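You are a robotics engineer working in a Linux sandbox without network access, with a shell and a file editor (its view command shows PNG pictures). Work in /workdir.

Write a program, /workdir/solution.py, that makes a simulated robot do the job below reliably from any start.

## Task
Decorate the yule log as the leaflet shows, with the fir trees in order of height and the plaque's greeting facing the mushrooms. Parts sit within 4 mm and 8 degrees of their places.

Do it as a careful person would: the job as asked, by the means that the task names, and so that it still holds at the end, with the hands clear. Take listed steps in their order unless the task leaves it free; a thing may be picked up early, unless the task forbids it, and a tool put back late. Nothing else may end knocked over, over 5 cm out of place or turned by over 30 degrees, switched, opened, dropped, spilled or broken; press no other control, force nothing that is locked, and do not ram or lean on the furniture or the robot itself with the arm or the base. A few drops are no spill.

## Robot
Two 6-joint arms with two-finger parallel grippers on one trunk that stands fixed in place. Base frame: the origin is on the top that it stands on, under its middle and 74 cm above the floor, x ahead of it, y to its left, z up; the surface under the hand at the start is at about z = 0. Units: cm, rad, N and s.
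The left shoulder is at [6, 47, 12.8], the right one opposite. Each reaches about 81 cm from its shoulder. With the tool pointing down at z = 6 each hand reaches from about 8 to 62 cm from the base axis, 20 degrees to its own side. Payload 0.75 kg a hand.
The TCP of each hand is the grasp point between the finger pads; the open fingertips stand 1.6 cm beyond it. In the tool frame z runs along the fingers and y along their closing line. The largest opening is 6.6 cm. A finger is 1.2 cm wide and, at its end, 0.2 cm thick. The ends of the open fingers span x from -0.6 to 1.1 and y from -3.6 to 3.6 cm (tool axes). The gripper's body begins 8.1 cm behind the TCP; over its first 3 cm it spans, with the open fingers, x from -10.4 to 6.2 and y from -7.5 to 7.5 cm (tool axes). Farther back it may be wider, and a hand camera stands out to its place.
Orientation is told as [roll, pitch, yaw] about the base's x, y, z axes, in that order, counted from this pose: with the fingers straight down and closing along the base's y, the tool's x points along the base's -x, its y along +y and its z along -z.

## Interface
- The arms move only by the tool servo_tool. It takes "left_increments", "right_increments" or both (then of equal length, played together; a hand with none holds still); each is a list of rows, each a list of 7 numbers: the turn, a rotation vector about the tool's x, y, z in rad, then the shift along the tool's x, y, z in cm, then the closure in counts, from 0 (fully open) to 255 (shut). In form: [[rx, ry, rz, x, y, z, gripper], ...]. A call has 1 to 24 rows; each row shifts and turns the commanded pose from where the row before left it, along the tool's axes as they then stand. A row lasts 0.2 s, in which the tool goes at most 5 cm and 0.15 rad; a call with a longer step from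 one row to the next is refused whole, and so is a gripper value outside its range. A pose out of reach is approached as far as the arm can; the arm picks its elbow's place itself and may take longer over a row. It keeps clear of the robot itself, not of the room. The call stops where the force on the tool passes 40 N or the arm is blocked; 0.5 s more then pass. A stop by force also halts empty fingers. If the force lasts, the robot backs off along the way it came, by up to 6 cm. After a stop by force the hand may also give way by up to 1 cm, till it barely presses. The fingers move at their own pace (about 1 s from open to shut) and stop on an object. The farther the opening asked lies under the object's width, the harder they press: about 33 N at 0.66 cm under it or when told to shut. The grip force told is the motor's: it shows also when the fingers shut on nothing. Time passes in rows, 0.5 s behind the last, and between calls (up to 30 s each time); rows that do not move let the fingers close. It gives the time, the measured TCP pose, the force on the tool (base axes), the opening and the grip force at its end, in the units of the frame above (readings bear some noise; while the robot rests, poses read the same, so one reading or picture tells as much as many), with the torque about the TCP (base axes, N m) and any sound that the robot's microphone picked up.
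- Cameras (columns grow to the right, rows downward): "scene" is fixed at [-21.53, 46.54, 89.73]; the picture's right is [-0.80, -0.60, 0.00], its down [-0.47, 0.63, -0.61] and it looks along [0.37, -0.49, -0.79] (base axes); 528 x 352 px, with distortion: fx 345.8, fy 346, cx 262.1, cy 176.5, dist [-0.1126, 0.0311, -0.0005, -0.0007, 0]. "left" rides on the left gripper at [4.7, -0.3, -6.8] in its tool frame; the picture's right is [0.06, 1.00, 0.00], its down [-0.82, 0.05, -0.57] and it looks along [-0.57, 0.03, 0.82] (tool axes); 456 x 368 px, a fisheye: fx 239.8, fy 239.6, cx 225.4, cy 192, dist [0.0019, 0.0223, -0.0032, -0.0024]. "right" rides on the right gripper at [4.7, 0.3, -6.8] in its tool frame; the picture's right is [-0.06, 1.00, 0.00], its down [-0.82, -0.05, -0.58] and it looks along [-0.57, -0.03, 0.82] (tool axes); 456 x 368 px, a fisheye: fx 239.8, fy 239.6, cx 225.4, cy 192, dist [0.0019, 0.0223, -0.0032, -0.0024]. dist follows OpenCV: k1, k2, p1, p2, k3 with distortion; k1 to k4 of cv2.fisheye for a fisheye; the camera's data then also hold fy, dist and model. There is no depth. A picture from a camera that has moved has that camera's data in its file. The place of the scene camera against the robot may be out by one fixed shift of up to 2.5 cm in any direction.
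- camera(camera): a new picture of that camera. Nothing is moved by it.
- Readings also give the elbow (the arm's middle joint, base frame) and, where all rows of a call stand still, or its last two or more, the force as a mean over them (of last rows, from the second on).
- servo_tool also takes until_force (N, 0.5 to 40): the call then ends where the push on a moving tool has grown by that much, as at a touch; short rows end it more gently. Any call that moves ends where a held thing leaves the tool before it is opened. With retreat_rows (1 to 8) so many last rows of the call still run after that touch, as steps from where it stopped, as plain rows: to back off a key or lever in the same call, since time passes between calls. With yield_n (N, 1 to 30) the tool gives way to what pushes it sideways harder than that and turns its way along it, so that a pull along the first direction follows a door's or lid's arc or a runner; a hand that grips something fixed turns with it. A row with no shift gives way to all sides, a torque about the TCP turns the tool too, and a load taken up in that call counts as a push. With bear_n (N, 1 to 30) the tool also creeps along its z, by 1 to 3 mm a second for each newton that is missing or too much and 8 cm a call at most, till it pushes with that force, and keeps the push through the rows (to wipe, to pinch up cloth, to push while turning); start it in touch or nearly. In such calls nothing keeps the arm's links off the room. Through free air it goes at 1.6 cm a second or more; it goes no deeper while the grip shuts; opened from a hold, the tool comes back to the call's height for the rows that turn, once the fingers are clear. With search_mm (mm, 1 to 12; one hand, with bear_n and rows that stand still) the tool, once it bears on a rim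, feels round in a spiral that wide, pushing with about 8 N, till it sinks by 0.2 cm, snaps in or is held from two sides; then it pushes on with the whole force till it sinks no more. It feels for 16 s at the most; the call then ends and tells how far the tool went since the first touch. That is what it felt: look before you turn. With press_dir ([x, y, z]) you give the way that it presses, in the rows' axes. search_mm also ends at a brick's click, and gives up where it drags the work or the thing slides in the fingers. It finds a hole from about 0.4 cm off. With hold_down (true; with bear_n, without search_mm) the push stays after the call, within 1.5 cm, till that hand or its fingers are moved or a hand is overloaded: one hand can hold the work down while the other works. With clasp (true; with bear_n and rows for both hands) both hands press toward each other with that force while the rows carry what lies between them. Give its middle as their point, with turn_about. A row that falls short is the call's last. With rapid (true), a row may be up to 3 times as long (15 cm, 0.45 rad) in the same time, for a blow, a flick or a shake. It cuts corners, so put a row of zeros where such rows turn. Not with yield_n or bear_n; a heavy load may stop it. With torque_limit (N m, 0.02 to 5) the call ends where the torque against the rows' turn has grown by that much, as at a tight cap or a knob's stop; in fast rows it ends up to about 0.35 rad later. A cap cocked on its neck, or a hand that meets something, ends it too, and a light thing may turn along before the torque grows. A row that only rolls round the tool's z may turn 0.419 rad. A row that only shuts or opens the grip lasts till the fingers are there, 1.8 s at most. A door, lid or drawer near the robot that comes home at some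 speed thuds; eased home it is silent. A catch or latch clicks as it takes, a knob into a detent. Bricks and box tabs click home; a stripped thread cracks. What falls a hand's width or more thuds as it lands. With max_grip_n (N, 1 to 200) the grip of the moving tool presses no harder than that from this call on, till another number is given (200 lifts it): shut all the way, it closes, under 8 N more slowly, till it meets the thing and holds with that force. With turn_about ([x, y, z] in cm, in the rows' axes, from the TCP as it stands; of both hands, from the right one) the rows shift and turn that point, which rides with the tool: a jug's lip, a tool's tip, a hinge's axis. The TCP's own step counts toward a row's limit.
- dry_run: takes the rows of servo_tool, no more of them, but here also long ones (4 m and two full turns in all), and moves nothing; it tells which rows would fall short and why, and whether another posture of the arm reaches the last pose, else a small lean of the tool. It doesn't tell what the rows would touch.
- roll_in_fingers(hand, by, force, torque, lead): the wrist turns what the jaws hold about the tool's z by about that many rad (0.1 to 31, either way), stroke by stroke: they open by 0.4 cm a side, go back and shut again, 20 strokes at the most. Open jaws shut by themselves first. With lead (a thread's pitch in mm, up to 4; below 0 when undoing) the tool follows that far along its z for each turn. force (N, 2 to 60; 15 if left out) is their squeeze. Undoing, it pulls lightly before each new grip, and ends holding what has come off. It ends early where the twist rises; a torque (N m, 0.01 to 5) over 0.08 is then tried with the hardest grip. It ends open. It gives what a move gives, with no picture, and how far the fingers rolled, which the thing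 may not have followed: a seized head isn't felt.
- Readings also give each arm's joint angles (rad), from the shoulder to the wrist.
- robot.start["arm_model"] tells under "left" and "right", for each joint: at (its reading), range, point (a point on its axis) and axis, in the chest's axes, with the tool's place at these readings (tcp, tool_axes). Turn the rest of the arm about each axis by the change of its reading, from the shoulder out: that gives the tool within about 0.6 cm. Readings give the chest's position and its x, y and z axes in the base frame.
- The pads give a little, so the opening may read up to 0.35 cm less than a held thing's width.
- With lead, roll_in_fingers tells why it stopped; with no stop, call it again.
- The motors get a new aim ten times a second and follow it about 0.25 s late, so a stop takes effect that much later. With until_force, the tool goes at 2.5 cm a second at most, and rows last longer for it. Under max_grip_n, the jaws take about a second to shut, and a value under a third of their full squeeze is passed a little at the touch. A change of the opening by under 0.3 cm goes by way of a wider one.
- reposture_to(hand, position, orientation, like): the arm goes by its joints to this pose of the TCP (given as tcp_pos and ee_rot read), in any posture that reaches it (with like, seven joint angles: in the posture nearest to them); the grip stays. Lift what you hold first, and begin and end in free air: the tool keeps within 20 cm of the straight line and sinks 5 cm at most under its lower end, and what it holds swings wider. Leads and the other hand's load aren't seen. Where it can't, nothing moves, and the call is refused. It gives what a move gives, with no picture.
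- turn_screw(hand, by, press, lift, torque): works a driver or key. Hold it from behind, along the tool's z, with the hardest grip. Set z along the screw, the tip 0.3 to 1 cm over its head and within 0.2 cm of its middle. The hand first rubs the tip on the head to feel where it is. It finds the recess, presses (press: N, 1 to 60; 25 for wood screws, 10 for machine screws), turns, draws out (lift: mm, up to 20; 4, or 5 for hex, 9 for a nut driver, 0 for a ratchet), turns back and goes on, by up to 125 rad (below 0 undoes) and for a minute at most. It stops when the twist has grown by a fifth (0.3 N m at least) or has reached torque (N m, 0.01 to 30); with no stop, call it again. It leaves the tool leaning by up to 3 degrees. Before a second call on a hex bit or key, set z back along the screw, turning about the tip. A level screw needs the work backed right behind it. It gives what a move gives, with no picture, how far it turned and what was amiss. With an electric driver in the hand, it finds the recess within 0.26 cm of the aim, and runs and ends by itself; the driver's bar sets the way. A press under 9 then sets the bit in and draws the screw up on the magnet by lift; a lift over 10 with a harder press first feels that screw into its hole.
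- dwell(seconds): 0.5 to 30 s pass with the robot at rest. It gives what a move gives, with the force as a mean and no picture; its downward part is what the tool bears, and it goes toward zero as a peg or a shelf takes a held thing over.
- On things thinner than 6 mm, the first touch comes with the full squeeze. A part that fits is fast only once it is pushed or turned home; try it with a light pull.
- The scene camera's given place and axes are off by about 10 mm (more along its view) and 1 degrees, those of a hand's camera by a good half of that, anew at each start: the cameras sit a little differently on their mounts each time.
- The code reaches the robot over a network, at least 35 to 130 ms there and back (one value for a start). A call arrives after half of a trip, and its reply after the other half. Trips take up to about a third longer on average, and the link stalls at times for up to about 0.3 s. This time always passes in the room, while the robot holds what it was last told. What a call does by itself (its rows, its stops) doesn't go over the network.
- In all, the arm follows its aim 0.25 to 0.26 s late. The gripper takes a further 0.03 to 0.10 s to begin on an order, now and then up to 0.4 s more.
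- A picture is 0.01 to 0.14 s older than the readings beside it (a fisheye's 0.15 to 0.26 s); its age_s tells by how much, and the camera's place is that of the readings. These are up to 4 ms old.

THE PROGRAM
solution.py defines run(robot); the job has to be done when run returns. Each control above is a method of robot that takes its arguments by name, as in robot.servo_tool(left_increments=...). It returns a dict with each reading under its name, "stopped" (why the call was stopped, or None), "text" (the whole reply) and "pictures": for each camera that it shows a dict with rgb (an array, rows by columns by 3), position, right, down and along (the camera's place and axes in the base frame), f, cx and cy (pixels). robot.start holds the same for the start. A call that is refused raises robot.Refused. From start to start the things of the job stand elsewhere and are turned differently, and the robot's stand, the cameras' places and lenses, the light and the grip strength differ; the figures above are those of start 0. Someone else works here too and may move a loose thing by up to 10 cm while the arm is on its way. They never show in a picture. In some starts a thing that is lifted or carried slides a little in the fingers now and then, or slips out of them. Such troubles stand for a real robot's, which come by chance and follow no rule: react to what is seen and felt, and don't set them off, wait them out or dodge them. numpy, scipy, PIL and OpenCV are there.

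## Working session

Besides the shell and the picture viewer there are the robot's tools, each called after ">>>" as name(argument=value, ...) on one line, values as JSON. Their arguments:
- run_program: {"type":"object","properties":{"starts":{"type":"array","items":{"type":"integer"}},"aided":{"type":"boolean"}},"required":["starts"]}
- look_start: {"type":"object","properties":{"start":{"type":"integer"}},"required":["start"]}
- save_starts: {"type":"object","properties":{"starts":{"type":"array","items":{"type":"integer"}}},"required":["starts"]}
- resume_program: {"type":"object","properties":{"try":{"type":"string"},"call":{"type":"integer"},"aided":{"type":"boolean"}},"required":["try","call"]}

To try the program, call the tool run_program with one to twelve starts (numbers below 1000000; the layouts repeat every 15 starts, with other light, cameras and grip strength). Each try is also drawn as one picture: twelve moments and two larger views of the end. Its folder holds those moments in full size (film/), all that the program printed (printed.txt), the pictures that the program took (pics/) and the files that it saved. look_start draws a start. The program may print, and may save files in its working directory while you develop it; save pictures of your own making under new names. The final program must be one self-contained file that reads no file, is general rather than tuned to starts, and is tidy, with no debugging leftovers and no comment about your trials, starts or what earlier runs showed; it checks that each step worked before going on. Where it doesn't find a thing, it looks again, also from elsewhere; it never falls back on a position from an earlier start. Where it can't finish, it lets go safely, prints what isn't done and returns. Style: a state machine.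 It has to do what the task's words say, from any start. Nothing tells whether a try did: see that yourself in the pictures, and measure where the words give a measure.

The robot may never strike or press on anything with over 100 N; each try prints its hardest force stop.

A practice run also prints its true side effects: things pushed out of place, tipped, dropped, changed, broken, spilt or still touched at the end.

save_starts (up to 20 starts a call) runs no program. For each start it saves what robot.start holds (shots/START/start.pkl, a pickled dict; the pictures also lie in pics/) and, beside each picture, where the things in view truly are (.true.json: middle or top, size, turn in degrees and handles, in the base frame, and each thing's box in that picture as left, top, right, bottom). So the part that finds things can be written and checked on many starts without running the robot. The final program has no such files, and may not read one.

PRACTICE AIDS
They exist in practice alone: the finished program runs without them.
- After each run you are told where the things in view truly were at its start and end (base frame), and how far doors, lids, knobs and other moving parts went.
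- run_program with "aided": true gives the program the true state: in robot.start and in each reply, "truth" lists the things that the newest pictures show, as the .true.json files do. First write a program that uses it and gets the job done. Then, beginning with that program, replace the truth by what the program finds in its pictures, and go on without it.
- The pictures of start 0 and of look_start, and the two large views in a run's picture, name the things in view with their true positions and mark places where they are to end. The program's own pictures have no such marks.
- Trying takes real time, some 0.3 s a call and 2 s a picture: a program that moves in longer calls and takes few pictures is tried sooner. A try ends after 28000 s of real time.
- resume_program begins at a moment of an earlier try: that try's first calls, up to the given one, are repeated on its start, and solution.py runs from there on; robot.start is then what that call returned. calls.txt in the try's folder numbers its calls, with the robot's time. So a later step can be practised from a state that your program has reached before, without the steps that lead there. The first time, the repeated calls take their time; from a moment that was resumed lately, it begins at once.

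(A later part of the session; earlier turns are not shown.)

>>> run_program(starts=[63,64,65,66,67,68,69,70,71,72,73,74], aided=true)

```text
start 63: the program ran to its end; ended at 977 s after 462 calls; force stops 0; side effects: none; picture: runs/037_start63/film.png
truly, at the start (base frame, cm): chocolate end plate middle [26.2, 36.7, 4.6], turned -69.0 degrees; chocolate end plate middle [28.2, 31.5, 4.6], turned -69.0 degrees; greeting plaque middle [30.2, 26.4, 2.7], turned 21.0 degrees; tall fir tree middle [20.0, -30.9, 4.8], turned 76.0 degrees; medium fir tree middle [18.3, -37.2, 4.3], turned 76.0 degrees; small fir tree middle [21.6, -24.5, 3.9], turned 76.0 degrees; mushroom stem middle [1.2, 30.7, 1.7], turned 54.0 degrees; mushroom cap middle [7.6, -19.1, 0.9], turned 126.0 degrees; mushroom stem middle [13.8, 24.5, 1.7], turned 68.0 degrees; mushroom cap middle [7.4, -26.2, 0.9], turned 77.0 degrees; mushroom stem middle [4.2, 19.5, 1.7], turned 120.0 degrees; mushroom cap middle [-0.1, -30.8, 0.9], turned 75.0 degrees; yule log leaflet middle [35.9, -3.6, 14.5], turned -93.0 degrees; chocolate rack middle [28.2, 31.5, 0.9], turned -69.0 degrees; yule log middle [16.5, 2.8, 3.8], turned -90.0 degrees; tree block middle [20.0, -30.9, 1.5], turned -104.0 degrees
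truly, at the end (base frame, cm): chocolate end plate middle [19.1, 15.6, 4.8], turned -90.0 degrees; chocolate end plate middle [19.1, -10.1, 4.8], turned 90.0 degrees; greeting plaque middle [19.1, -4.5, 8.5], turned -90.0 degrees; tall fir tree middle [19.1, 12.1, 9.4], turned -111.0 degrees; medium fir tree middle [19.1, 7.0, 8.9], turned 0.0 degrees; small fir tree middle [19.1, 2.4, 8.5], turned -111.0 degrees; mushroom cap middle [11.2, 5.3, 4.3], turned -23.0 degrees; mushroom stem middle [11.2, 5.2, 2.5], turned -172.0 degrees; mushroom cap middle [11.5, -5.6, 4.3], turned -92.0 degrees; mushroom stem middle [11.5, -5.7, 2.5], turned -80.0 degrees; mushroom cap middle [11.6, 11.4, 4.3], turned -135.0 degrees; tree block middle [20.1, -30.5, 1.5], turned -105.0 degrees; chocolate rack middle [28.1, 31.8, 0.9], turned -69.0 degrees; yule log leaflet middle [35.9, -3.6, 14.5], turned -93.0 degrees; yule log middle [16.5, 2.8, 3.8], turned -90.0 degrees
The yule log is decorated.

start 64: the program ran to its end; ended at 1102 s after 509 calls; force stops 0; side effects: none; picture: runs/037_start64/film.png
truly, at the start (base frame, cm): chocolate end plate middle [18.2, 32.7, 4.6], turned -82.0 degrees; chocolate end plate middle [19.0, 27.3, 4.6], turned -82.0 degrees; greeting plaque middle [19.8, 21.8, 2.7], turned 8.0 degrees; tall fir tree middle [22.5, -34.3, 4.8], turned 80.0 degrees; medium fir tree middle [21.4, -40.8, 4.3], turned 80.0 degrees; small fir tree middle [23.6, -27.8, 3.9], turned 80.0 degrees; mushroom stem middle [9.9, 31.8, 1.7], turned 64.0 degrees; mushroom cap middle [13.7, -23.9, 0.9], turned 108.0 degrees; mushroom stem middle [3.5, 27.3, 1.7], turned 90.0 degrees; mushroom cap middle [4.3, -31.9, 0.9], turned 52.0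 degrees; mushroom stem middle [2.2, 8.0, 1.7], turned 103.0 degrees; mushroom cap middle [11.0, -30.1, 0.9], turned 93.0 degrees; yule log leaflet middle [36.2, 1.4, 14.5], turned -92.0 degrees; yule log middle [16.5, -2.2, 3.8], turned -90.0 degrees; chocolate rack middle [19.0, 27.3, 0.9], turned -82.0 degrees; tree block middle [22.5, -34.3, 1.5], turned -100.0 degrees
truly, at the end (base frame, cm): chocolate end plate middle [19.2, 10.6, 4.8], turned 90.0 degrees; chocolate end plate middle [19.1, -15.0, 4.8], turned 90.0 degrees; greeting plaque middle [19.1, -9.4, 8.5], turned -90.0 degrees; tall fir tree middle [19.1, 7.1, 9.4], turned 19.0 degrees; medium fir tree middle [19.2, 2.0, 8.9], turned 49.0 degrees; small fir tree middle [19.2, -2.5, 8.5], turned 39.0 degrees; mushroom cap middle [11.3, 0.3, 4.3], turned 17.0 degrees; mushroom stem middle [11.2, 0.2, 2.5], turned 10.0 degrees; mushroom cap middle [11.6, -10.7, 4.3], turned -160.0 degrees; mushroom stem middle [11.5, -10.7, 2.5], turned 152.0 degrees; mushroom cap middle [11.5, 6.4, 4.3], turned -127.0 degrees; tree block middle [22.8, -33.6, 1.5], turned -100.0 degrees; chocolate rack middle [19.0, 27.6, 0.9], turned -81.0 degrees; yule log middle [16.5, -2.2, 3.8], turned -90.0 degrees; yule log leaflet middle [36.2, 1.4, 14.5], turned -92.0 degrees
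The yule log is decorated.

start 65: the program ran to its end; ended at 1012 s after 489 calls; force stops 0; side effects: none; picture: runs/037_start65/film.png
truly, at the start (base frame, cm): chocolate end plate middle [16.5, 32.6, 4.6], turned -79.0 degrees; chocolate end plate middle [17.6, 27.2, 4.6], turned -79.0 degrees; greeting plaque middle [18.6, 21.8, 2.7], turned 11.0 degrees; tall fir tree middle [25.0, -34.8, 4.8], turned 68.0 degrees; medium fir tree middle [22.6, -40.9, 4.3], turned 68.0 degrees; small fir tree middle [27.5, -28.7, 3.9], turned 68.0 degrees; mushroom stem middle [2.0, 29.9, 1.7], turned 93.0 degrees; mushroom cap middle [14.7, -22.5, 0.9], turned 128.0 degrees; mushroom stem middle [2.8, 25.3, 1.7], turned 99.0 degrees; mushroom cap middle [7.0, -32.2, 0.9], turned 87.0 degrees; mushroom stem middle [4.0, 17.6, 1.7], turned 94.0 degrees; mushroom cap middle [14.2, -35.0, 0.9], turned 99.0 degrees; yule log leaflet middle [34.6, -1.6, 14.5], turned -89.0 degrees; yule log middle [16.5, -2.2, 3.8], turned -90.0 degrees; tree block middle [25.0, -34.8, 1.5], turned -112.0 degrees; chocolate rack middle [17.6, 27.2, 0.9], turned -79.0 degrees
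truly, at the end (base frame, cm): chocolate end plate middle [19.0, -15.0, 4.8], turned -90.0 degrees; chocolate end plate middle [19.1, 10.6, 4.8], turned -90.0 degrees; greeting plaque middle [19.1, -9.5, 8.5], turned -90.0 degrees; tall fir tree middle [19.1, 7.1, 9.4], turned -100.0 degrees; medium fir tree middle [19.2, 2.0, 8.9], turned 49.0 degrees; small fir tree middle [19.1, -2.5, 8.5], turned -170.0 degrees; mushroom cap middle [11.3, 0.4, 4.3], turned 29.0 degrees; mushroom stem middle [11.3, 0.3, 2.5], turned 130.0 degrees; mushroom cap middle [11.5, -10.6, 4.3], turned -113.0 degrees; mushroom stem middle [11.6, -10.7, 2.5], turned -6.0 degrees; mushroom cap middle [11.6, 6.4, 4.3], turned -132.0 degrees; tree block middle [25.0, -34.9, 1.5], turned -112.0 degrees; chocolate rack middle [17.5, 27.5, 0.9], turned -79.0 degrees; yule log middle [16.5, -2.2, 3.8], turned -90.0 degrees; yule log leaflet middle [34.6, -1.6, 14.5], turned -89.0 degrees
The yule log is decorated.

start 66: the program ran to its end; ended at 1021 s after 481 calls; force stops 0; side effects: none; picture: runs/037_start66/film.png
truly, at the start (base frame, cm): chocolate end plate middle [29.2, 37.7, 4.6], turned -59.0 degrees; chocolate end plate middle [32.0, 33.0, 4.6], turned -59.0 degrees; greeting plaque middle [34.8, 28.2, 2.7], turned 31.0 degrees; tall fir tree middle [20.0, -31.4, 4.8], turned 83.0 degrees; medium fir tree middle [19.2, -38.0, 4.3], turned 83.0 degrees; small fir tree middle [20.8, -24.9, 3.9], turned 83.0 degrees; mushroom stem middle [17.8, 29.9, 1.7], turned 65.0 degrees; mushroom cap middle [3.6, -13.4, 0.9], turned 72.0 degrees; mushroom stem middle [0.9, 32.1, 1.7], turned 96.0 degrees; mushroom cap middle [5.9, -23.8, 0.9], turned 127.0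 degrees; mushroom stem middle [1.9, 20.0, 1.7], turned 119.0 degrees; mushroom cap middle [-0.3, -31.3, 0.9], turned 122.0 degrees; yule log leaflet middle [32.9, 0.5, 14.5], turned -90.0 degrees; chocolate rack middle [32.0, 33.0, 0.9], turned -59.0 degrees; tree block middle [20.0, -31.4, 1.5], turned -97.0 degrees; yule log middle [16.5, 2.8, 3.8], turned -90.0 degrees
truly, at the end (base frame, cm): chocolate end plate middle [19.1, 15.6, 4.8], turned -90.0 degrees; chocolate end plate middle [19.1, -10.0, 4.8], turned 90.0 degrees; greeting plaque middle [19.1, -4.5, 8.5], turned -90.0 degrees; tall fir tree middle [19.2, 12.1, 9.4], turned -40.0 degrees; medium fir tree middle [19.1, 7.0, 8.9], turned 0.0 degrees; small fir tree middle [19.2, 2.5, 8.5], turned 78.0 degrees; mushroom stem middle [11.6, -5.7, 2.5], turned 116.0 degrees; mushroom cap middle [11.6, -5.7, 4.3], turned -58.0 degrees; mushroom cap middle [11.3, 5.4, 4.3], turned 27.0 degrees; mushroom stem middle [11.2, 5.3, 2.5], turned -120.0 degrees; mushroom cap middle [11.6, 11.4, 4.3], turned -86.0 degrees; tree block middle [20.2, -31.0, 1.5], turned -98.0 degrees; chocolate rack middle [32.0, 32.9, 0.9], turned -59.0 degrees; yule log middle [16.5, 2.8, 3.8], turned -90.0 degrees; yule log leaflet middle [32.9, 0.5, 14.5], turned -90.0 degrees
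The yule log is decorated.

start 67: the program ran to its end; ended at 1064 s after 487 calls; force stops 0; side effects: none; picture: runs/037_start67/film.png
truly, at the start (base frame, cm): chocolate end plate middle [17.6, 37.2, 4.6], turned -93.0 degrees; chocolate end plate middle [17.4, 31.7, 4.6], turned -93.0 degrees; greeting plaque middle [17.1, 26.2, 2.7], turned -3.0 degrees; tall fir tree middle [20.2, -31.2, 4.8], turned 104.0 degrees; medium fir tree middle [21.8, -37.6, 4.3], turned 104.0 degrees; small fir tree middle [18.6, -24.8, 3.9], turned 104.0 degrees; mushroom stem middle [-0.5, 20.9, 1.7], turned 126.0 degrees; mushroom cap middle [4.1, -17.2, 0.9], turned 68.0 degrees; mushroom stem middle [9.0, 27.8, 1.7], turned 121.0 degrees; mushroom cap middle [10.9, -32.7, 0.9], turned 52.0 degrees; mushroom stem middle [9.1, 21.5, 1.7], turned 118.0 degrees; mushroom cap middle [2.5, -34.3, 0.9], turned 88.0 degrees; yule log leaflet middle [36.2, -8.0, 14.5], turned -88.0 degrees; yule log middle [16.5, -2.2, 3.8], turned -90.0 degrees; tree block middle [20.2, -31.2, 1.5], turned -76.0 degrees; chocolate rack middle [17.4, 31.7, 0.9], turned -93.0 degrees
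truly, at the end (base frame, cm): chocolate end plate middle [19.2, 10.5, 4.8], turned 90.0 degrees; chocolate end plate middle [19.0, -15.1, 4.8], turned -90.0 degrees; greeting plaque middle [19.1, -9.6, 8.5], turned -90.0 degrees; tall fir tree middle [19.0, 7.0, 9.4], turned -100.0 degrees; medium fir tree middle [19.1, 1.9, 8.9], turned 75.0 degrees; small fir tree middle [19.0, -2.6, 8.5], turned 109.0 degrees; mushroom stem middle [11.4, 6.2, 2.5], turned -63.0 degrees; mushroom cap middle [11.2, 0.3, 4.3], turned 148.0 degrees; mushroom stem middle [11.2, 0.3, 2.5], turned -178.0 degrees; mushroom cap middle [11.5, -10.6, 4.3], turned 142.0 degrees; mushroom stem middle [11.5, -10.7, 2.5], turned 7.0 degrees; mushroom cap middle [11.4, 6.3, 4.3], turned 144.0 degrees; tree block middle [19.8, -31.3, 1.5], turned -75.0 degrees; chocolate rack middle [17.4, 31.8, 0.9], turned -93.0 degrees; yule log leaflet middle [36.2, -8.0, 14.5], turned -88.0 degrees; yule log middle [16.5, -2.3, 3.8], turned -90.0 degrees
fetch right stem the stem is not where it was
The yule log is decorated.

start 68: the program ran to its end; ended at 1007 s after 467 calls; force stops 0; side effects: none; picture: runs/037_start68/film.png
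truly, at the start (base frame, cm): chocolate end plate middle [20.2, 37.1, 4.6], turned -92.0 degrees; chocolate end plate middle [20.0, 31.6, 4.6], turned -92.0 degrees; greeting plaque middle [19.7, 26.1, 2.7], turned -2.0 degrees; tall fir tree middle [22.3, -30.2, 4.8], turned 80.0 degrees; medium fir tree middle [21.2, -36.8, 4.3], turned 80.0 degrees; small fir tree middle [23.4, -23.7, 3.9], turned 80.0 degrees; mushroom stem middle [0.5, 25.3, 1.7], turned 59.0 degrees; mushroom cap middle [13.1, -22.7, 0.9], turned 122.0 degrees; mushroom stem middle [3.6, 30.7, 1.7], turned 76.0 degrees; mushroom cap middle [8.6, -33.9, 0.9], turned 94.0 degrees; mushroom stem middle [1.5, 18.2, 1.7], turned 126.0 degrees; mushroom cap middle [1.2, -29.4, 0.9], turned 107.0 degrees; yule log leaflet middle [34.5, 2.7, 14.5], turned -87.0 degrees; yule log middle [16.5, -2.2, 3.8], turned -90.0 degrees; tree block middle [22.3, -30.2, 1.5], turned -100.0 degrees; chocolate rack middle [20.0, 31.6, 0.9], turned -92.0 degrees
truly, at the end (base frame, cm): chocolate end plate middle [19.0, -15.1, 4.8], turned -90.0 degrees; chocolate end plate middle [19.1, 10.6, 4.8], turned 90.0 degrees; greeting plaque middle [19.1, -9.5, 8.5], turned -90.0 degrees; tall fir tree middle [19.1, 7.1, 9.4], turned 19.0 degrees; medium fir tree middle [19.2, 2.0, 8.9], turned 40.0 degrees; small fir tree middle [19.1, -2.5, 8.5], turned 61.0 degrees; mushroom stem middle [11.5, 6.3, 2.5], turned -150.0 degrees; mushroom cap middle [11.5, 6.3, 4.3], turned 113.0 degrees; mushroom stem middle [11.6, -10.7, 2.5], turned -54.0 degrees; mushroom cap middle [11.6, -10.6, 4.3], turned 176.0 degrees; mushroom stem middle [11.3, 0.3, 2.5], turned -153.0 degrees; mushroom cap middle [11.3, 0.3, 4.3],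 turned -24.0 degrees; tree block middle [22.8, -29.5, 1.5], turned -100.0 degrees; chocolate rack middle [20.0, 31.6, 0.9], turned -92.0 degrees; yule log leaflet middle [34.5, 2.7, 14.5], turned -87.0 degrees; yule log middle [16.5, -2.2, 3.8], turned -90.0 degrees
The yule log is decorated.

start 69: the program ran to its end; ended at 1139 s after 541 calls; force stops 0; side effects: none; picture: runs/037_start69/film.png
truly, at the start (base frame, cm): chocolate end plate middle [28.7, 30.7, 4.6], turned -69.0 degrees; chocolate end plate middle [30.7, 25.6, 4.6], turned -69.0 degrees; greeting plaque middle [32.6, 20.5, 2.7], turned 21.0 degrees; tall fir tree middle [21.6, -31.7, 4.8], turned 92.0 degrees; medium fir tree middle [21.8, -38.3, 4.3], turned 92.0 degrees; small fir tree middle [21.4, -25.1, 3.9], turned 92.0 degrees; mushroom stem middle [0.3, 32.1, 1.7], turned 94.0 degrees; mushroom cap middle [2.0, -19.2, 0.9], turned 87.0 degrees; mushroom stem middle [15.7, 23.4, 1.7], turned 85.0 degrees; mushroom cap middle [10.3, -33.0, 0.9], turned 121.0 degrees; mushroom stem middle [3.0, 19.6, 1.7], turned 96.0 degrees; mushroom cap middle [0.4, -29.8, 0.9], turned 112.0 degrees; yule log leaflet middle [34.3, -9.8, 14.5], turned -87.0 degrees; chocolate rack middle [30.7, 25.6, 0.9], turned -69.0 degrees; yule log middle [16.5, -2.2, 3.8], turned -90.0 degrees; tree block middle [21.6, -31.7, 1.5], turned -88.0 degrees
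truly, at the end (base frame, cm): chocolate end plate middle [19.0, 10.5, 4.8], turned -90.0 degrees; chocolate end plate middle [19.0, -15.1, 4.8], turned 90.0 degrees; greeting plaque middle [19.1, -9.5, 8.5], turned -90.0 degrees; tall fir tree middle [19.1, 7.0, 9.4], turned -100.0 degrees; medium fir tree middle [19.1, 1.9, 8.9], turned -90.0 degrees; small fir tree middle [19.1, -2.5, 8.5], turned -170.0 degrees; mushroom stem middle [11.5, -10.7, 2.5], turned 35.0 degrees; mushroom cap middle [11.5, 6.2, 4.3], turned -84.0 degrees; mushroom stem middle [11.2, 0.2, 2.5], turned 86.0 degrees; mushroom cap middle [11.5, -10.6, 4.3], turned -129.0 degrees; mushroom stem middle [11.5, 6.2, 2.5], turned 126.0 degrees; mushroom cap middle [11.2, 0.2, 4.3], turned -8.0 degrees; tree block middle [21.4, -31.9, 1.5], turned -88.0 degrees; chocolate rack middle [30.6, 25.7, 0.9], turned -69.0 degrees; yule log leaflet middle [34.3, -9.8, 14.5], turned -87.0 degrees; yule log middle [16.5, -2.3, 3.8], turned -90.0 degrees
The yule log is decorated.

start 70: the program ran to its end; ended at 1093 s after 498 calls; force stops 0; side effects: none; picture: runs/037_start70/film.png
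truly, at the start (base frame, cm): chocolate end plate middle [16.1, 32.0, 4.6], turned -90.0 degrees; chocolate end plate middle [16.1, 26.5, 4.6], turned -90.0 degrees; greeting plaque middle [16.2, 21.0, 2.7], turned 0.0 degrees; tall fir tree middle [19.9, -32.5, 4.8], turned 90.0 degrees; medium fir tree middle [19.8, -39.1, 4.3], turned 90.0 degrees; small fir tree middle [19.9, -25.9, 3.9], turned 90.0 degrees; mushroom stem middle [5.8, 31.3, 1.7], turned 111.0 degrees; mushroom stem middle [1.1, 18.9, 1.7], turned 78.0 degrees; mushroom cap middle [2.4, -30.3, 0.9], turned 60.0 degrees; mushroom stem middle [2.0, 8.3, 1.7], turned 123.0 degrees; mushroom cap middle [11.1, -34.8, 0.9], turned 94.0 degrees; yule log leaflet middle [35.4, 1.6, 14.5], turned -90.0 degrees; yule log middle [16.5, -2.2, 3.8], turned -90.0 degrees; chocolate rack middle [16.1, 26.5, 0.9], turned -90.0 degrees; tree block middle [19.9, -32.5, 1.5], turned -90.0 degrees
truly, at the end (base frame, cm): chocolate end plate middle [19.0, -15.1, 4.8], turned -90.0 degrees; chocolate end plate middle [19.1, 10.6, 4.8], turned -90.0 degrees; greeting plaque middle [19.1, -9.5, 8.5], turned -90.0 degrees; tall fir tree middle [19.2, 7.0, 9.4], turned -100.0 degrees; medium fir tree middle [19.1, 2.0, 8.9], turned -50.0 degrees; small fir tree middle [19.2, -2.5, 8.5], turned 39.0 degrees; mushroom cap middle [11.3, 0.3, 4.3], turned 10.0 degrees; mushroom stem middle [11.3, 0.3, 2.5], turned 150.0 degrees; mushroom cap middle [11.6, -10.6, 4.3], turned -160.0 degrees; mushroom stem middle [11.6, -10.7, 2.5], turned -126.0 degrees; mushroom cap middle [11.6, 6.4, 4.3], turned -176.0 degrees; tree block middle [19.9, -32.3, 1.5], turned -91.0 degrees; chocolate rack middle [16.1, 26.6, 0.9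], turned -90.0 degrees; yule log middle [16.5, -2.2, 3.8], turned -90.0 degrees; yule log leaflet middle [35.4, 1.6, 14.5], turned -90.0 degrees
fetch right stem the left arm was stopped: out of reach
The yule log is decorated.

start 71: the program ran to its end; ended at 1141 s after 548 calls; force stops 0; side effects: none; picture: runs/037_start71/film.png
truly, at the start (base frame, cm): chocolate end plate middle [16.8, 35.2, 4.6], turned -72.0 degrees; chocolate end plate middle [18.4, 29.9, 4.6], turned -72.0 degrees; greeting plaque middle [20.1, 24.7, 2.7], turned 18.0 degrees; tall fir tree middle [20.1, -31.7, 4.8], turned 85.0 degrees; medium fir tree middle [19.5, -38.3, 4.3], turned 85.0 degrees; small fir tree middle [20.7, -25.1, 3.9], turned 85.0 degrees; mushroom stem middle [2.5, 32.4, 1.7], turned 69.0 degrees; mushroom cap middle [3.9, -24.3, 0.9], turned 110.0 degrees; mushroom stem middle [7.8, 26.6, 1.7], turned 62.0 degrees; mushroom cap middle [10.0, -29.1, 0.9], turned 120.0 degrees; mushroom stem middle [5.0, 13.8, 1.7], turned 128.0 degrees; mushroom cap middle [0.1, -34.2, 0.9], turned 65.0 degrees; yule log leaflet middle [34.0, -7.8, 14.5], turned -92.0 degrees; yule log middle [16.5, -2.2, 3.8], turned -90.0 degrees; chocolate rack middle [18.4, 29.9, 0.9], turned -72.0 degrees; tree block middle [20.1, -31.7, 1.5], turned -95.0 degrees
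truly, at the end (base frame, cm): chocolate end plate middle [19.2, -15.0, 4.8], turned -90.0 degrees; chocolate end plate middle [19.2, 10.7, 4.8], turned -90.0 degrees; greeting plaque middle [19.2, -9.5, 8.5], turned -90.0 degrees; tall fir tree middle [19.2, 7.1, 9.4], turned -100.0 degrees; medium fir tree middle [19.2, 2.0, 8.9], turned 21.0 degrees; small fir tree middle [19.2, -2.5, 8.5], turned -179.0 degrees; mushroom stem middle [11.6, -10.6, 2.5], turned -61.0 degrees; mushroom cap middle [11.2, 0.5, 4.3], turned -31.0 degrees; mushroom stem middle [11.3, 0.4, 2.5], turned 153.0 degrees; mushroom cap middle [11.5, 6.4, 4.3], turned 170.0 degrees; mushroom stem middle [11.6, 6.4, 2.5], turned 41.0 degrees; mushroom cap middle [11.6, -10.6, 4.3], turned 137.0 degrees; tree block middle [20.2, -31.8, 1.5], turned -96.0 degrees; chocolate rack middle [18.4, 30.0, 0.9], turned -72.0 degrees; yule log leaflet middle [34.0, -7.8, 14.5], turned -92.0 degrees; yule log middle [16.5, -2.2, 3.8], turned -90.0 degrees
The yule log is decorated.

start 72: the program ran to its end; ended at 1114 s after 512 calls; force stops 0; side effects: none; picture: runs/037_start72/film.png
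truly, at the start (base frame, cm): chocolate end plate middle [20.5, 30.8, 4.6], turned -111.0 degrees; chocolate end plate middle [18.6, 25.6, 4.6], turned -111.0 degrees; greeting plaque middle [16.7, 20.5, 2.7], turned -21.0 degrees; tall fir tree middle [22.9, -35.9, 4.8], turned 83.0 degrees; medium fir tree middle [22.1, -42.5, 4.3], turned 83.0 degrees; small fir tree middle [23.7, -29.4, 3.9], turned 83.0 degrees; mushroom stem middle [0.9, 32.6, 1.7], turned 66.0 degrees; mushroom cap middle [4.2, -19.8, 0.9], turned 72.0 degrees; mushroom stem middle [1.0, 19.4, 1.7], turned 99.0 degrees; mushroom cap middle [3.1, -33.2, 0.9], turned 76.0 degrees; mushroom stem middle [-0.4, 13.7, 1.7], turned 115.0 degrees; mushroom cap middle [11.6, -35.9, 0.9], turned 96.0 degrees; yule log leaflet middle [35.6, 3.3, 14.5], turned -86.0 degrees; yule log middle [16.5, -2.2, 3.8], turned -90.0 degrees; tree block middle [22.9, -35.9, 1.5], turned -97.0 degrees; chocolate rack middle [18.6, 25.6, 0.9], turned -111.0 degrees
truly, at the end (base frame, cm): chocolate end plate middle [19.2, 10.6, 4.8], turned -90.0 degrees; chocolate end plate middle [19.0, -15.1, 4.8], turned 90.0 degrees; greeting plaque middle [19.1, -9.6, 8.5], turned -90.0 degrees; tall fir tree middle [19.1, 7.0, 9.4], turned 20.0 degrees; medium fir tree middle [19.2, 1.9, 8.9], turned -50.0 degrees; small fir tree middle [19.1, -2.6, 8.5], turned -96.0 degrees; mushroom stem middle [11.6, -10.7, 2.5], turned -54.0 degrees; mushroom cap middle [11.3, 0.3, 4.3], turned 22.0 degrees; mushroom stem middle [11.2, 0.3, 2.5], turned 150.0 degrees; mushroom cap middle [11.7, 6.2, 4.3], turned 135.0 degrees; mushroom stem middle [11.6, 6.2, 2.5], turned -103.0 degrees; mushroom cap middle [11.7, -10.7, 4.3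], turned -156.0 degrees; tree block middle [22.9, -35.9, 1.5], turned -97.0 degrees; chocolate rack middle [18.6, 25.7, 0.9], turned -110.0 degrees; yule log leaflet middle [35.6, 3.3, 14.5], turned -86.0 degrees; yule log middle [16.5, -2.3, 3.8], turned -90.0 degrees
fetch left stem the stem is not where it was
The yule log is decorated.

start 73: the simulator could not run this start; take another

start 74: the program ran to its end; ended at 1053 s after 506 calls; force stops 0; side effects: none; picture: runs/037_start74/film.png
truly, at the start (base frame, cm): chocolate end plate middle [22.6, 33.0, 4.6], turned -58.0 degrees; chocolate end plate middle [25.6, 28.4, 4.6], turned -58.0 degrees; greeting plaque middle [28.5, 23.7, 2.7], turned 32.0 degrees; tall fir tree middle [23.1, -32.2, 4.8], turned 91.0 degrees; medium fir tree middle [23.3, -38.8, 4.3], turned 91.0 degrees; small fir tree middle [22.9, -25.6, 3.9], turned 91.0 degrees; mushroom stem middle [0.6, 22.7, 1.7], turned 83.0 degrees; mushroom cap middle [2.5, -16.4, 0.9], turned 88.0 degrees; mushroom stem middle [7.5, 27.8, 1.7], turned 115.0 degrees; mushroom cap middle [9.8, -22.9, 0.9], turned 53.0 degrees; mushroom stem middle [11.1, 20.4, 1.7], turned 96.0 degrees; mushroom cap middle [14.4, -31.6, 0.9], turned 59.0 degrees; yule log leaflet middle [36.2, -4.6, 14.5], turned -88.0 degrees; yule log middle [16.5, -2.2, 3.8], turned -90.0 degrees; chocolate rack middle [25.6, 28.4, 0.9], turned -58.0 degrees; tree block middle [23.1, -32.2, 1.5], turned -89.0 degrees
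truly, at the end (base frame, cm): chocolate end plate middle [19.1, -15.0, 4.8], turned 90.0 degrees; chocolate end plate middle [19.1, 10.6, 4.8], turned -90.0 degrees; greeting plaque middle [19.1, -9.4, 8.5], turned -90.0 degrees; tall fir tree middle [19.1, 7.1, 9.4], turned -100.0 degrees; medium fir tree middle [19.2, 2.0, 8.9], turned 68.0 degrees; small fir tree middle [19.2, -2.5, 8.5], turned 101.0 degrees; mushroom stem middle [11.5, -10.8, 2.5], turned 42.0 degrees; mushroom cap middle [11.5, -10.8, 4.3], turned 159.0 degrees; mushroom stem middle [11.3, 0.3, 2.5], turned -153.0 degrees; mushroom cap middle [11.3, 0.4, 4.3], turned -16.0 degrees; mushroom cap middle [11.6, 6.3, 4.3], turned -140.0 degrees; tree block middle [23.4, -32.0, 1.5], turned -89.0 degrees; chocolate rack middle [25.6, 28.3, 0.9], turned -58.0 degrees; yule log leaflet middle [36.2, -4.6, 14.5], turned -88.0 degrees; yule log middle [16.5, -2.2, 3.8], turned -90.0 degrees
fetch right stem the stem is not where it was
The yule log is decorated.
```

View /workdir/runs/037_start69/film.png

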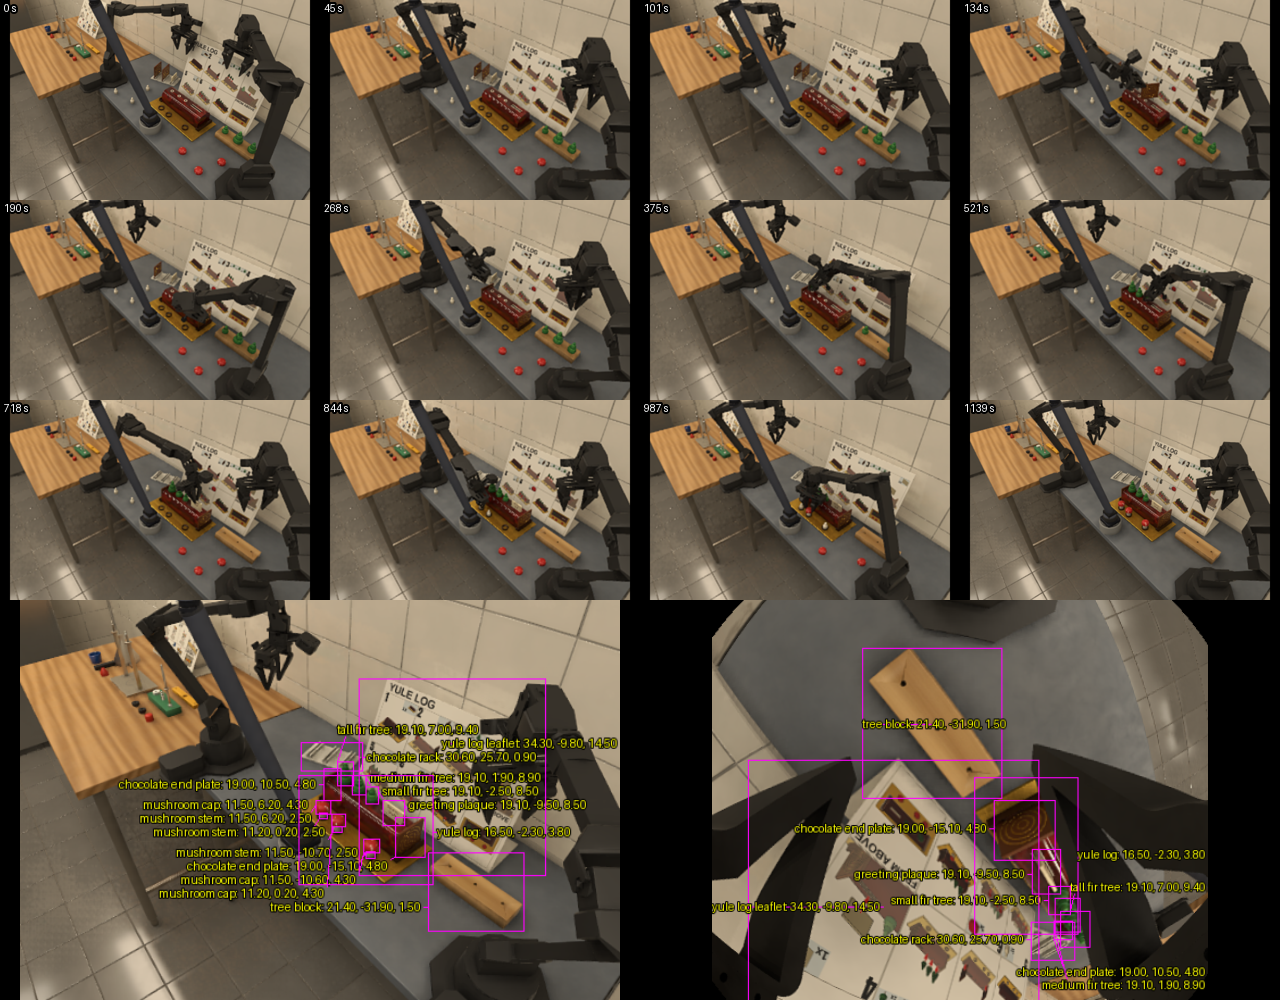

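```bash
cd /workdir; cp dev/sol.py dev/baseline2.py; cat src/10_geometry.py src/20_arm.py
```

```text
"""Decorates the yule log: end plates, fir trees, plaque, mushroom stems, mushroom caps.

Lengths are in cm and angles in rad unless a name says degrees. A pose is a 4 x 4 matrix.
"""
import contextlib
import itertools

import cv2
import numpy as np
from scipy.optimize import differential_evolution, least_squares
from scipy.sparse.csgraph import dijkstra
from scipy.spatial import ConvexHull
from scipy.spatial.transform import Rotation


class Trouble(Exception):
    """A step did not work; the state machine decides what follows."""


# ---------------------------------------------------------------- poses

TOOL_DOWN = np.diag([-1.0, 1.0, -1.0, 1.0])
UP = np.array([0.0, 0.0, 1.0])


def pose(shift=(0, 0, 0), turn=(0, 0, 0)):
    T = np.eye(4)
    T[:3, :3] = cv2.Rodrigues(np.array(turn, float))[0]
    T[:3, 3] = shift
    return T


def flat_pose(x, y, yaw=0.0, z=0.0):
    return pose((x, y, z), (0, 0, yaw))


def from_twist(v):
    return pose(v[:3], v[3:6])


def to_twist(T):
    return np.r_[T[:3, 3], Rotation.from_matrix(T[:3, :3]).as_rotvec()]


def inverse(T):
    out = np.eye(4)
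    out[:3, :3] = T[:3, :3].T
    out[:3, 3] = -T[:3, :3].T @ T[:3, 3]
    return out


def apply(T, points):
    return np.asarray(points, float) @ T[:3, :3].T + T[:3, 3]


def shifted(T, by):
    out = T.copy()
    out[:3, 3] += by
    return out


def yaw_of(T):
    return np.arctan2(T[1, 0], T[0, 0])


def lean_of(T):
    return np.arccos(np.clip(T[2, 2], -1, 1))


def wrap(angle):
    return (angle + np.pi) % (2 * np.pi) - np.pi


def unit(v):
    v = np.asarray(v, float)
    return v / (np.linalg.norm(v, axis=-1, keepdims=True) + 1e-12)


def variances(deviations):
    return np.diag(np.square(deviations))


def tool_pose(point, heading_deg, tilt_deg=0.0):
    """Fingers down and leaning by tilt towards the heading, the way that the camera looks."""
    heading, tilt = np.radians([heading_deg, tilt_deg])
    return pose(point, (0, 0, heading)) @ pose(turn=(0, -tilt, 0)) @ TOOL_DOWN


# ---------------------------------------------------------------- the arms

JOINTS, BENDS = [0, 1, 3, 4, 5, 6], [1, 2, 4]
FULL_GAP = 6.6
ROW_SHIFT, ROW_TURN, ROWS_PER_CALL = 4.0, 0.13, 24
JOINT_STEP = 0.6e-3


class Chain:
    """Kinematics of one arm, with its calibration: six joint offsets and three sags."""

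    def __init__(self, start, name):
        model = start["arm_model"][name]
        chest = np.array(start["chest position"])
        self.home = np.array(model["at"])[JOINTS]
        self.limits = np.array(model["range"])[JOINTS]
        self.points = np.array(model["point"])[JOINTS] + chest
        self.axes = unit(np.array(model["axis"])[JOINTS])
        self.tool = pose(chest + model["tcp"], Rotation.from_matrix(np.transpose(model["tool_axes"])).as_rotvec())
        self.side, self.calibration = np.sign(self.points[0, 1]), np.zeros(9)
        self.screws = np.zeros((6, 4, 4))
        self.screws[:, :3, :3] = np.cross(np.eye(3), self.axes[:, None])
        self.screws[:, :3, 3] = np.cross(self.points, self.axes)

    def frames(self, q):
        """The tool's pose, and each joint's axis and point, at the joint angles q."""
        turns = (q - self.home)[:, None, None]
        links = np.eye(4) + np.sin(turns) * self.screws + (1 - np.cos(turns)) * self.screws @ self.screws
        links = np.array(list(itertools.accumulate(links, np.dot)))
        axes, points = ((links[:, :3, :3] @ vectors[..., None])[..., 0] for vectors in (self.axes, self.points))
        return links[5] @ self.tool, axes, points + links[:, :3, 3]

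    def read_pose(self, q):
        return self.frames(q)[0]

    def burdens(self, q):
        """The moments, in kg m, of the arm's weight about the shoulder, the elbow and the wrist."""
        T, axes, points = self.frames(q)
        masses = ((0.8, points[2]), (0.6, points[4]), (1.0, T[:3, 3] - 12 * T[:3, 2]))
        levers = np.array([sum(mass * (at - points[joint]) for mass, at in masses[k:]) for k, joint in enumerate(BENDS)])
        return (axes[BENDS, 0] * levers[:, 1] - axes[BENDS, 1] * levers[:, 0]) / 100

    def errors(self, q, calibration=None):
        """How far the joints truly stand from their readings q."""
        calibration = self.calibration if calibration is None else calibration
        out = calibration[:6].copy()
        out[BENDS] -= calibration[6:] * self.burdens(q)
        return out

    def true_pose(self, q, calibration=None):
        return self.read_pose(q + self.errors(q, calibration))

    def solve(self, goal, q):
        """Joint angles near q that read as the goal, or None."""
        q = np.array(q, float)
        weight = np.array([1, 1, 1, 20, 20, 20.0])
        for _ in range(40):
            T, axes, points = self.frames(q)
            miss = weight * np.r_[goal[:3, 3] - T[:3, 3], cv2.Rodrigues(goal[:3, :3] @ T[:3, :3].T)[0].ravel()]
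            if np.abs(miss).max() < 1e-3:
                return q
            J = np.hstack([np.cross(axes, T[:3, 3] - points), axes]).T * weight[:, None]
            step = np.linalg.solve(J.T @ J + 0.05 * np.eye(6), J.T @ miss)
            q += step * min(1.0, 0.4 / np.abs(step).max())
        return None

    def solve_true(self, goal, q):
        """Joint readings near q at which the tool truly is at the goal, or None."""
        true = self.solve(goal, q)
        return None if true is None else true - self.errors(true - self.calibration[:6])

    def posture(self, goal):
        """Joint readings for the goal with the elbow up and the wrist bent down, or None."""
        wrist = goal[:3, 3] - 20 * goal[:3, 2] - self.points[1]
        if np.linalg.norm(wrist) > 61:
            return None
        home = self.points[4] - self.points[1]
        waist = self.home[0] + self.axes[0, 2] * wrap(np.arctan2(wrist[1], wrist[0]) - np.arctan2(home[1], home[0]))
        q = np.array([waist, 0.0, 1.7, 0.0, 1.3, 0.0])
        T, axes, _ = self.frames(q)
        q[5] = np.arctan2(np.cross(T[:3, 1], goal[:3, 1]) @ axes[5], T[:3, 1] @ goal[:3, 1])
        q = self.solve_true(goal, q)
        if q is None:
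            return None
        q[5] = wrap(q[5])
        return q if self.allows(q) and q[4] > 0.3 else None

    def viewpoint(self, x, y, z, heading, tilt):
        """A pose given for the left arm, mirrored for the right one."""
        return tool_pose((x, y * self.side, z), heading * self.side, tilt)

    def allows(self, q, margin=0.06):
        return bool(np.all(q > self.limits[:, 0] + margin) and np.all(q < self.limits[:, 1] - margin) and q[2] > 0.38)


class Friction:
    """By how much each joint's aim must lead it: a bias, and a lag in the way that it moves. A Kalman filter."""

    LAG = np.array([1.8, 16.5, 6.0, 2.3, 4.0, 2.0]) * 1e-3
    SPREAD = np.array([(4, 6, 4, 4, 4, 4), (0.5, 3, 1.5, 0.7, 1, 0.7)]).T * 1e-3
    DRIFT = np.array([(1.5, 1.5, 1.5, 4, 3, 3), (0, 0.3, 0, 0, 0, 0)]).T * 1e-3
    NOISE = 2.5e-3

    def __init__(self, chain):
        self.chain = chain
        self.state = np.c_[np.zeros(6), self.LAG]
        self.doubt = np.square(self.SPREAD)[:, None] * np.eye(2)

    def aim(self, q, way):
        """The aim that brings the joints to q, each moving in its way (1 or -1), or lets them rest there (0)."""
        aim = q + self.state[:, 0] + way * self.state[:, 1]
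        aim[1] += (0.026 - 0.009 * way[1]) * (self.chain.burdens(q)[0] + 0.7)
        return aim

    def learn(self, way, shortfall, travel):
        self.doubt += travel * np.square(self.DRIFT)[:, None] * np.eye(2)
        surprise = np.clip(shortfall, -self.LAG - 8e-3, self.LAG + 8e-3)
        for joint in np.flatnonzero(way):
            shows = np.array([1, way[joint]])
            gain = self.doubt[joint] @ shows / (shows @ self.doubt[joint] @ shows + self.NOISE ** 2)
            self.state[joint] += gain * surprise[joint]
            self.doubt[joint] -= np.outer(gain, shows @ self.doubt[joint])


class Arm:
    """Moves one arm to true poses, making up for the friction and softness of its joints."""

    def __init__(self, robot, name):
        self.robot, self.name = robot, name
        self.chain = Chain(robot.start, name)
        self.friction = Friction(self.chain)
        self.q = self.chain.home.copy()
        self.take(robot.start)
        self.aim = self.q.copy()
        self.closure = 0

    def take(self, reply):
        read = pose(reply[self.name + "_tcp_pos"], Rotation.from_euler("xyz", reply[self.name + "_ee_rot"]).as_rotvec())
        angles = np.array(reply[self.name + "_joint angles"])[JOINTS]
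        q = self.chain.solve(read @ TOOL_DOWN, angles)
        self.q = angles if q is None else q
        self.gap = reply[self.name + "_finger_gap"]

    @property
    def pose(self):
        return self.chain.true_pose(self.q)

    def line(self, goal, end=None, start=None, step=ROW_SHIFT):
        """Joint readings along a straight line to the goal; end is its posture where that is far off."""
        q = self.q if start is None else start
        end = self.chain.solve_true(goal, q) if end is None else end
        if end is None or not self.chain.allows(end, 0.02):
            return None
        first, origin = q, self.chain.true_pose(q)[:3, 3]
        count = int(np.ceil(max(np.linalg.norm(goal[:3, 3] - origin) / step, np.abs(end - q).max() / 0.2, 1)))
        path = []
        for share in np.arange(1, count) / count:
            T = self.chain.true_pose(first + share * (end - first))
            T[:3, 3] = origin + share * (goal[:3, 3] - origin)
            q = self.chain.solve_true(T, first + share * (end - first))
            if q is None or not self.chain.allows(q, 0.02):
                return None
            path.append(q)
        return path + [end]

    def rows(self, aims):
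        """Rows of servo_tool that lead from the present aim through the given ones."""
        rows, last = [], self.aim
        for aim in aims:
            for pieces in range(1, 40):
                poses = [self.chain.read_pose(last + (aim - last) * k / pieces) for k in range(pieces + 1)]
                steps = np.array([to_twist(inverse(a) @ b) for a, b in zip(poses, poses[1:])])
                if (np.linalg.norm(steps[:, :3], axis=1).max() < 4.9
                        and np.linalg.norm(steps[:, 3:], axis=1).max() < ROW_TURN):
                    break
            rows += [[*map(float, s[3:]), *map(float, s[:3]), self.closure] for s in steps]
            last = aim
        return rows

    def send(self, aims, **options):
        rows = self.rows(aims)
        for k in range(0, len(rows), ROWS_PER_CALL):
            reply = self.robot.servo_tool(**{self.name + "_increments": rows[k:k + ROWS_PER_CALL]}, **options)
            self.take(reply)
            if reply["stopped"] or "out of reach" in reply["text"]:
                self.aim, self.friction = self.q.copy(), Friction(self.chain)
                raise Trouble(f"the {self.name} arm was stopped: {reply['stopped'] or 'out of reach'}")
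        self.aim = aims[-1]

    def follow(self, path, free=True):
        """Goes through the joint readings of a path. In free air the joints' friction is learnt from it.

        The aims first take up the friction, and let go of it at the end, so that the arm does not creep on.
        """
        ways, way, last, start = [], np.zeros(6), self.q, self.q
        for q in path:
            moves = np.abs(q - last) > JOINT_STEP
            way, last = np.where(moves, np.sign(q - last), way), np.where(moves, q, last)
            ways.append(way)
        aims = [self.friction.aim(q, way) for q, way in zip(path, ways)]
        self.send([self.friction.aim(start, 0.7 * ways[0]), *aims, *3 * aims[-1:], self.friction.aim(path[-1], 0 * way)])
        if not free:
            return
        if np.linalg.norm(self.chain.read_pose(path[-1])[:3, 3] - self.chain.read_pose(self.q)[:3, 3]) > 2.2:
            raise Trouble(f"the {self.name} arm fell short")
        self.friction.learn(way, path[-1] - self.q, np.abs(self.q - start).max())

    def go(self, goal, step=ROW_SHIFT, free=True):
        path = self.line(goal, step=step)
        if path is None:
            raise Trouble(f"the {self.name} arm cannot reach its goal")
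        self.follow(path, free)

    def draw_off(self, by):
        """Shifts the tool by that much, or by as much of it as the arm reaches."""
        for share in (1.0, 0.6, 0.3):
            if path := self.line(shifted(self.pose, share * by), step=0.8):
                return self.follow(path)

    def settle(self, goal, within=0.12, tries=4):
        """Goes to the goal and corrects until the readings are that near to it."""
        for _ in range(tries):
            miss = to_twist(inverse(goal) @ self.pose)
            if np.linalg.norm(miss[:3]) < within and np.linalg.norm(miss[3:]) < 0.012 + within / 20:
                return
            self.go(goal, step=2.0)

    def set_gap(self, gap, **options):
        self.closure = int(round(255 * np.clip(1 - gap / FULL_GAP, 0, 1)))
        self.send([self.aim], **options)
```

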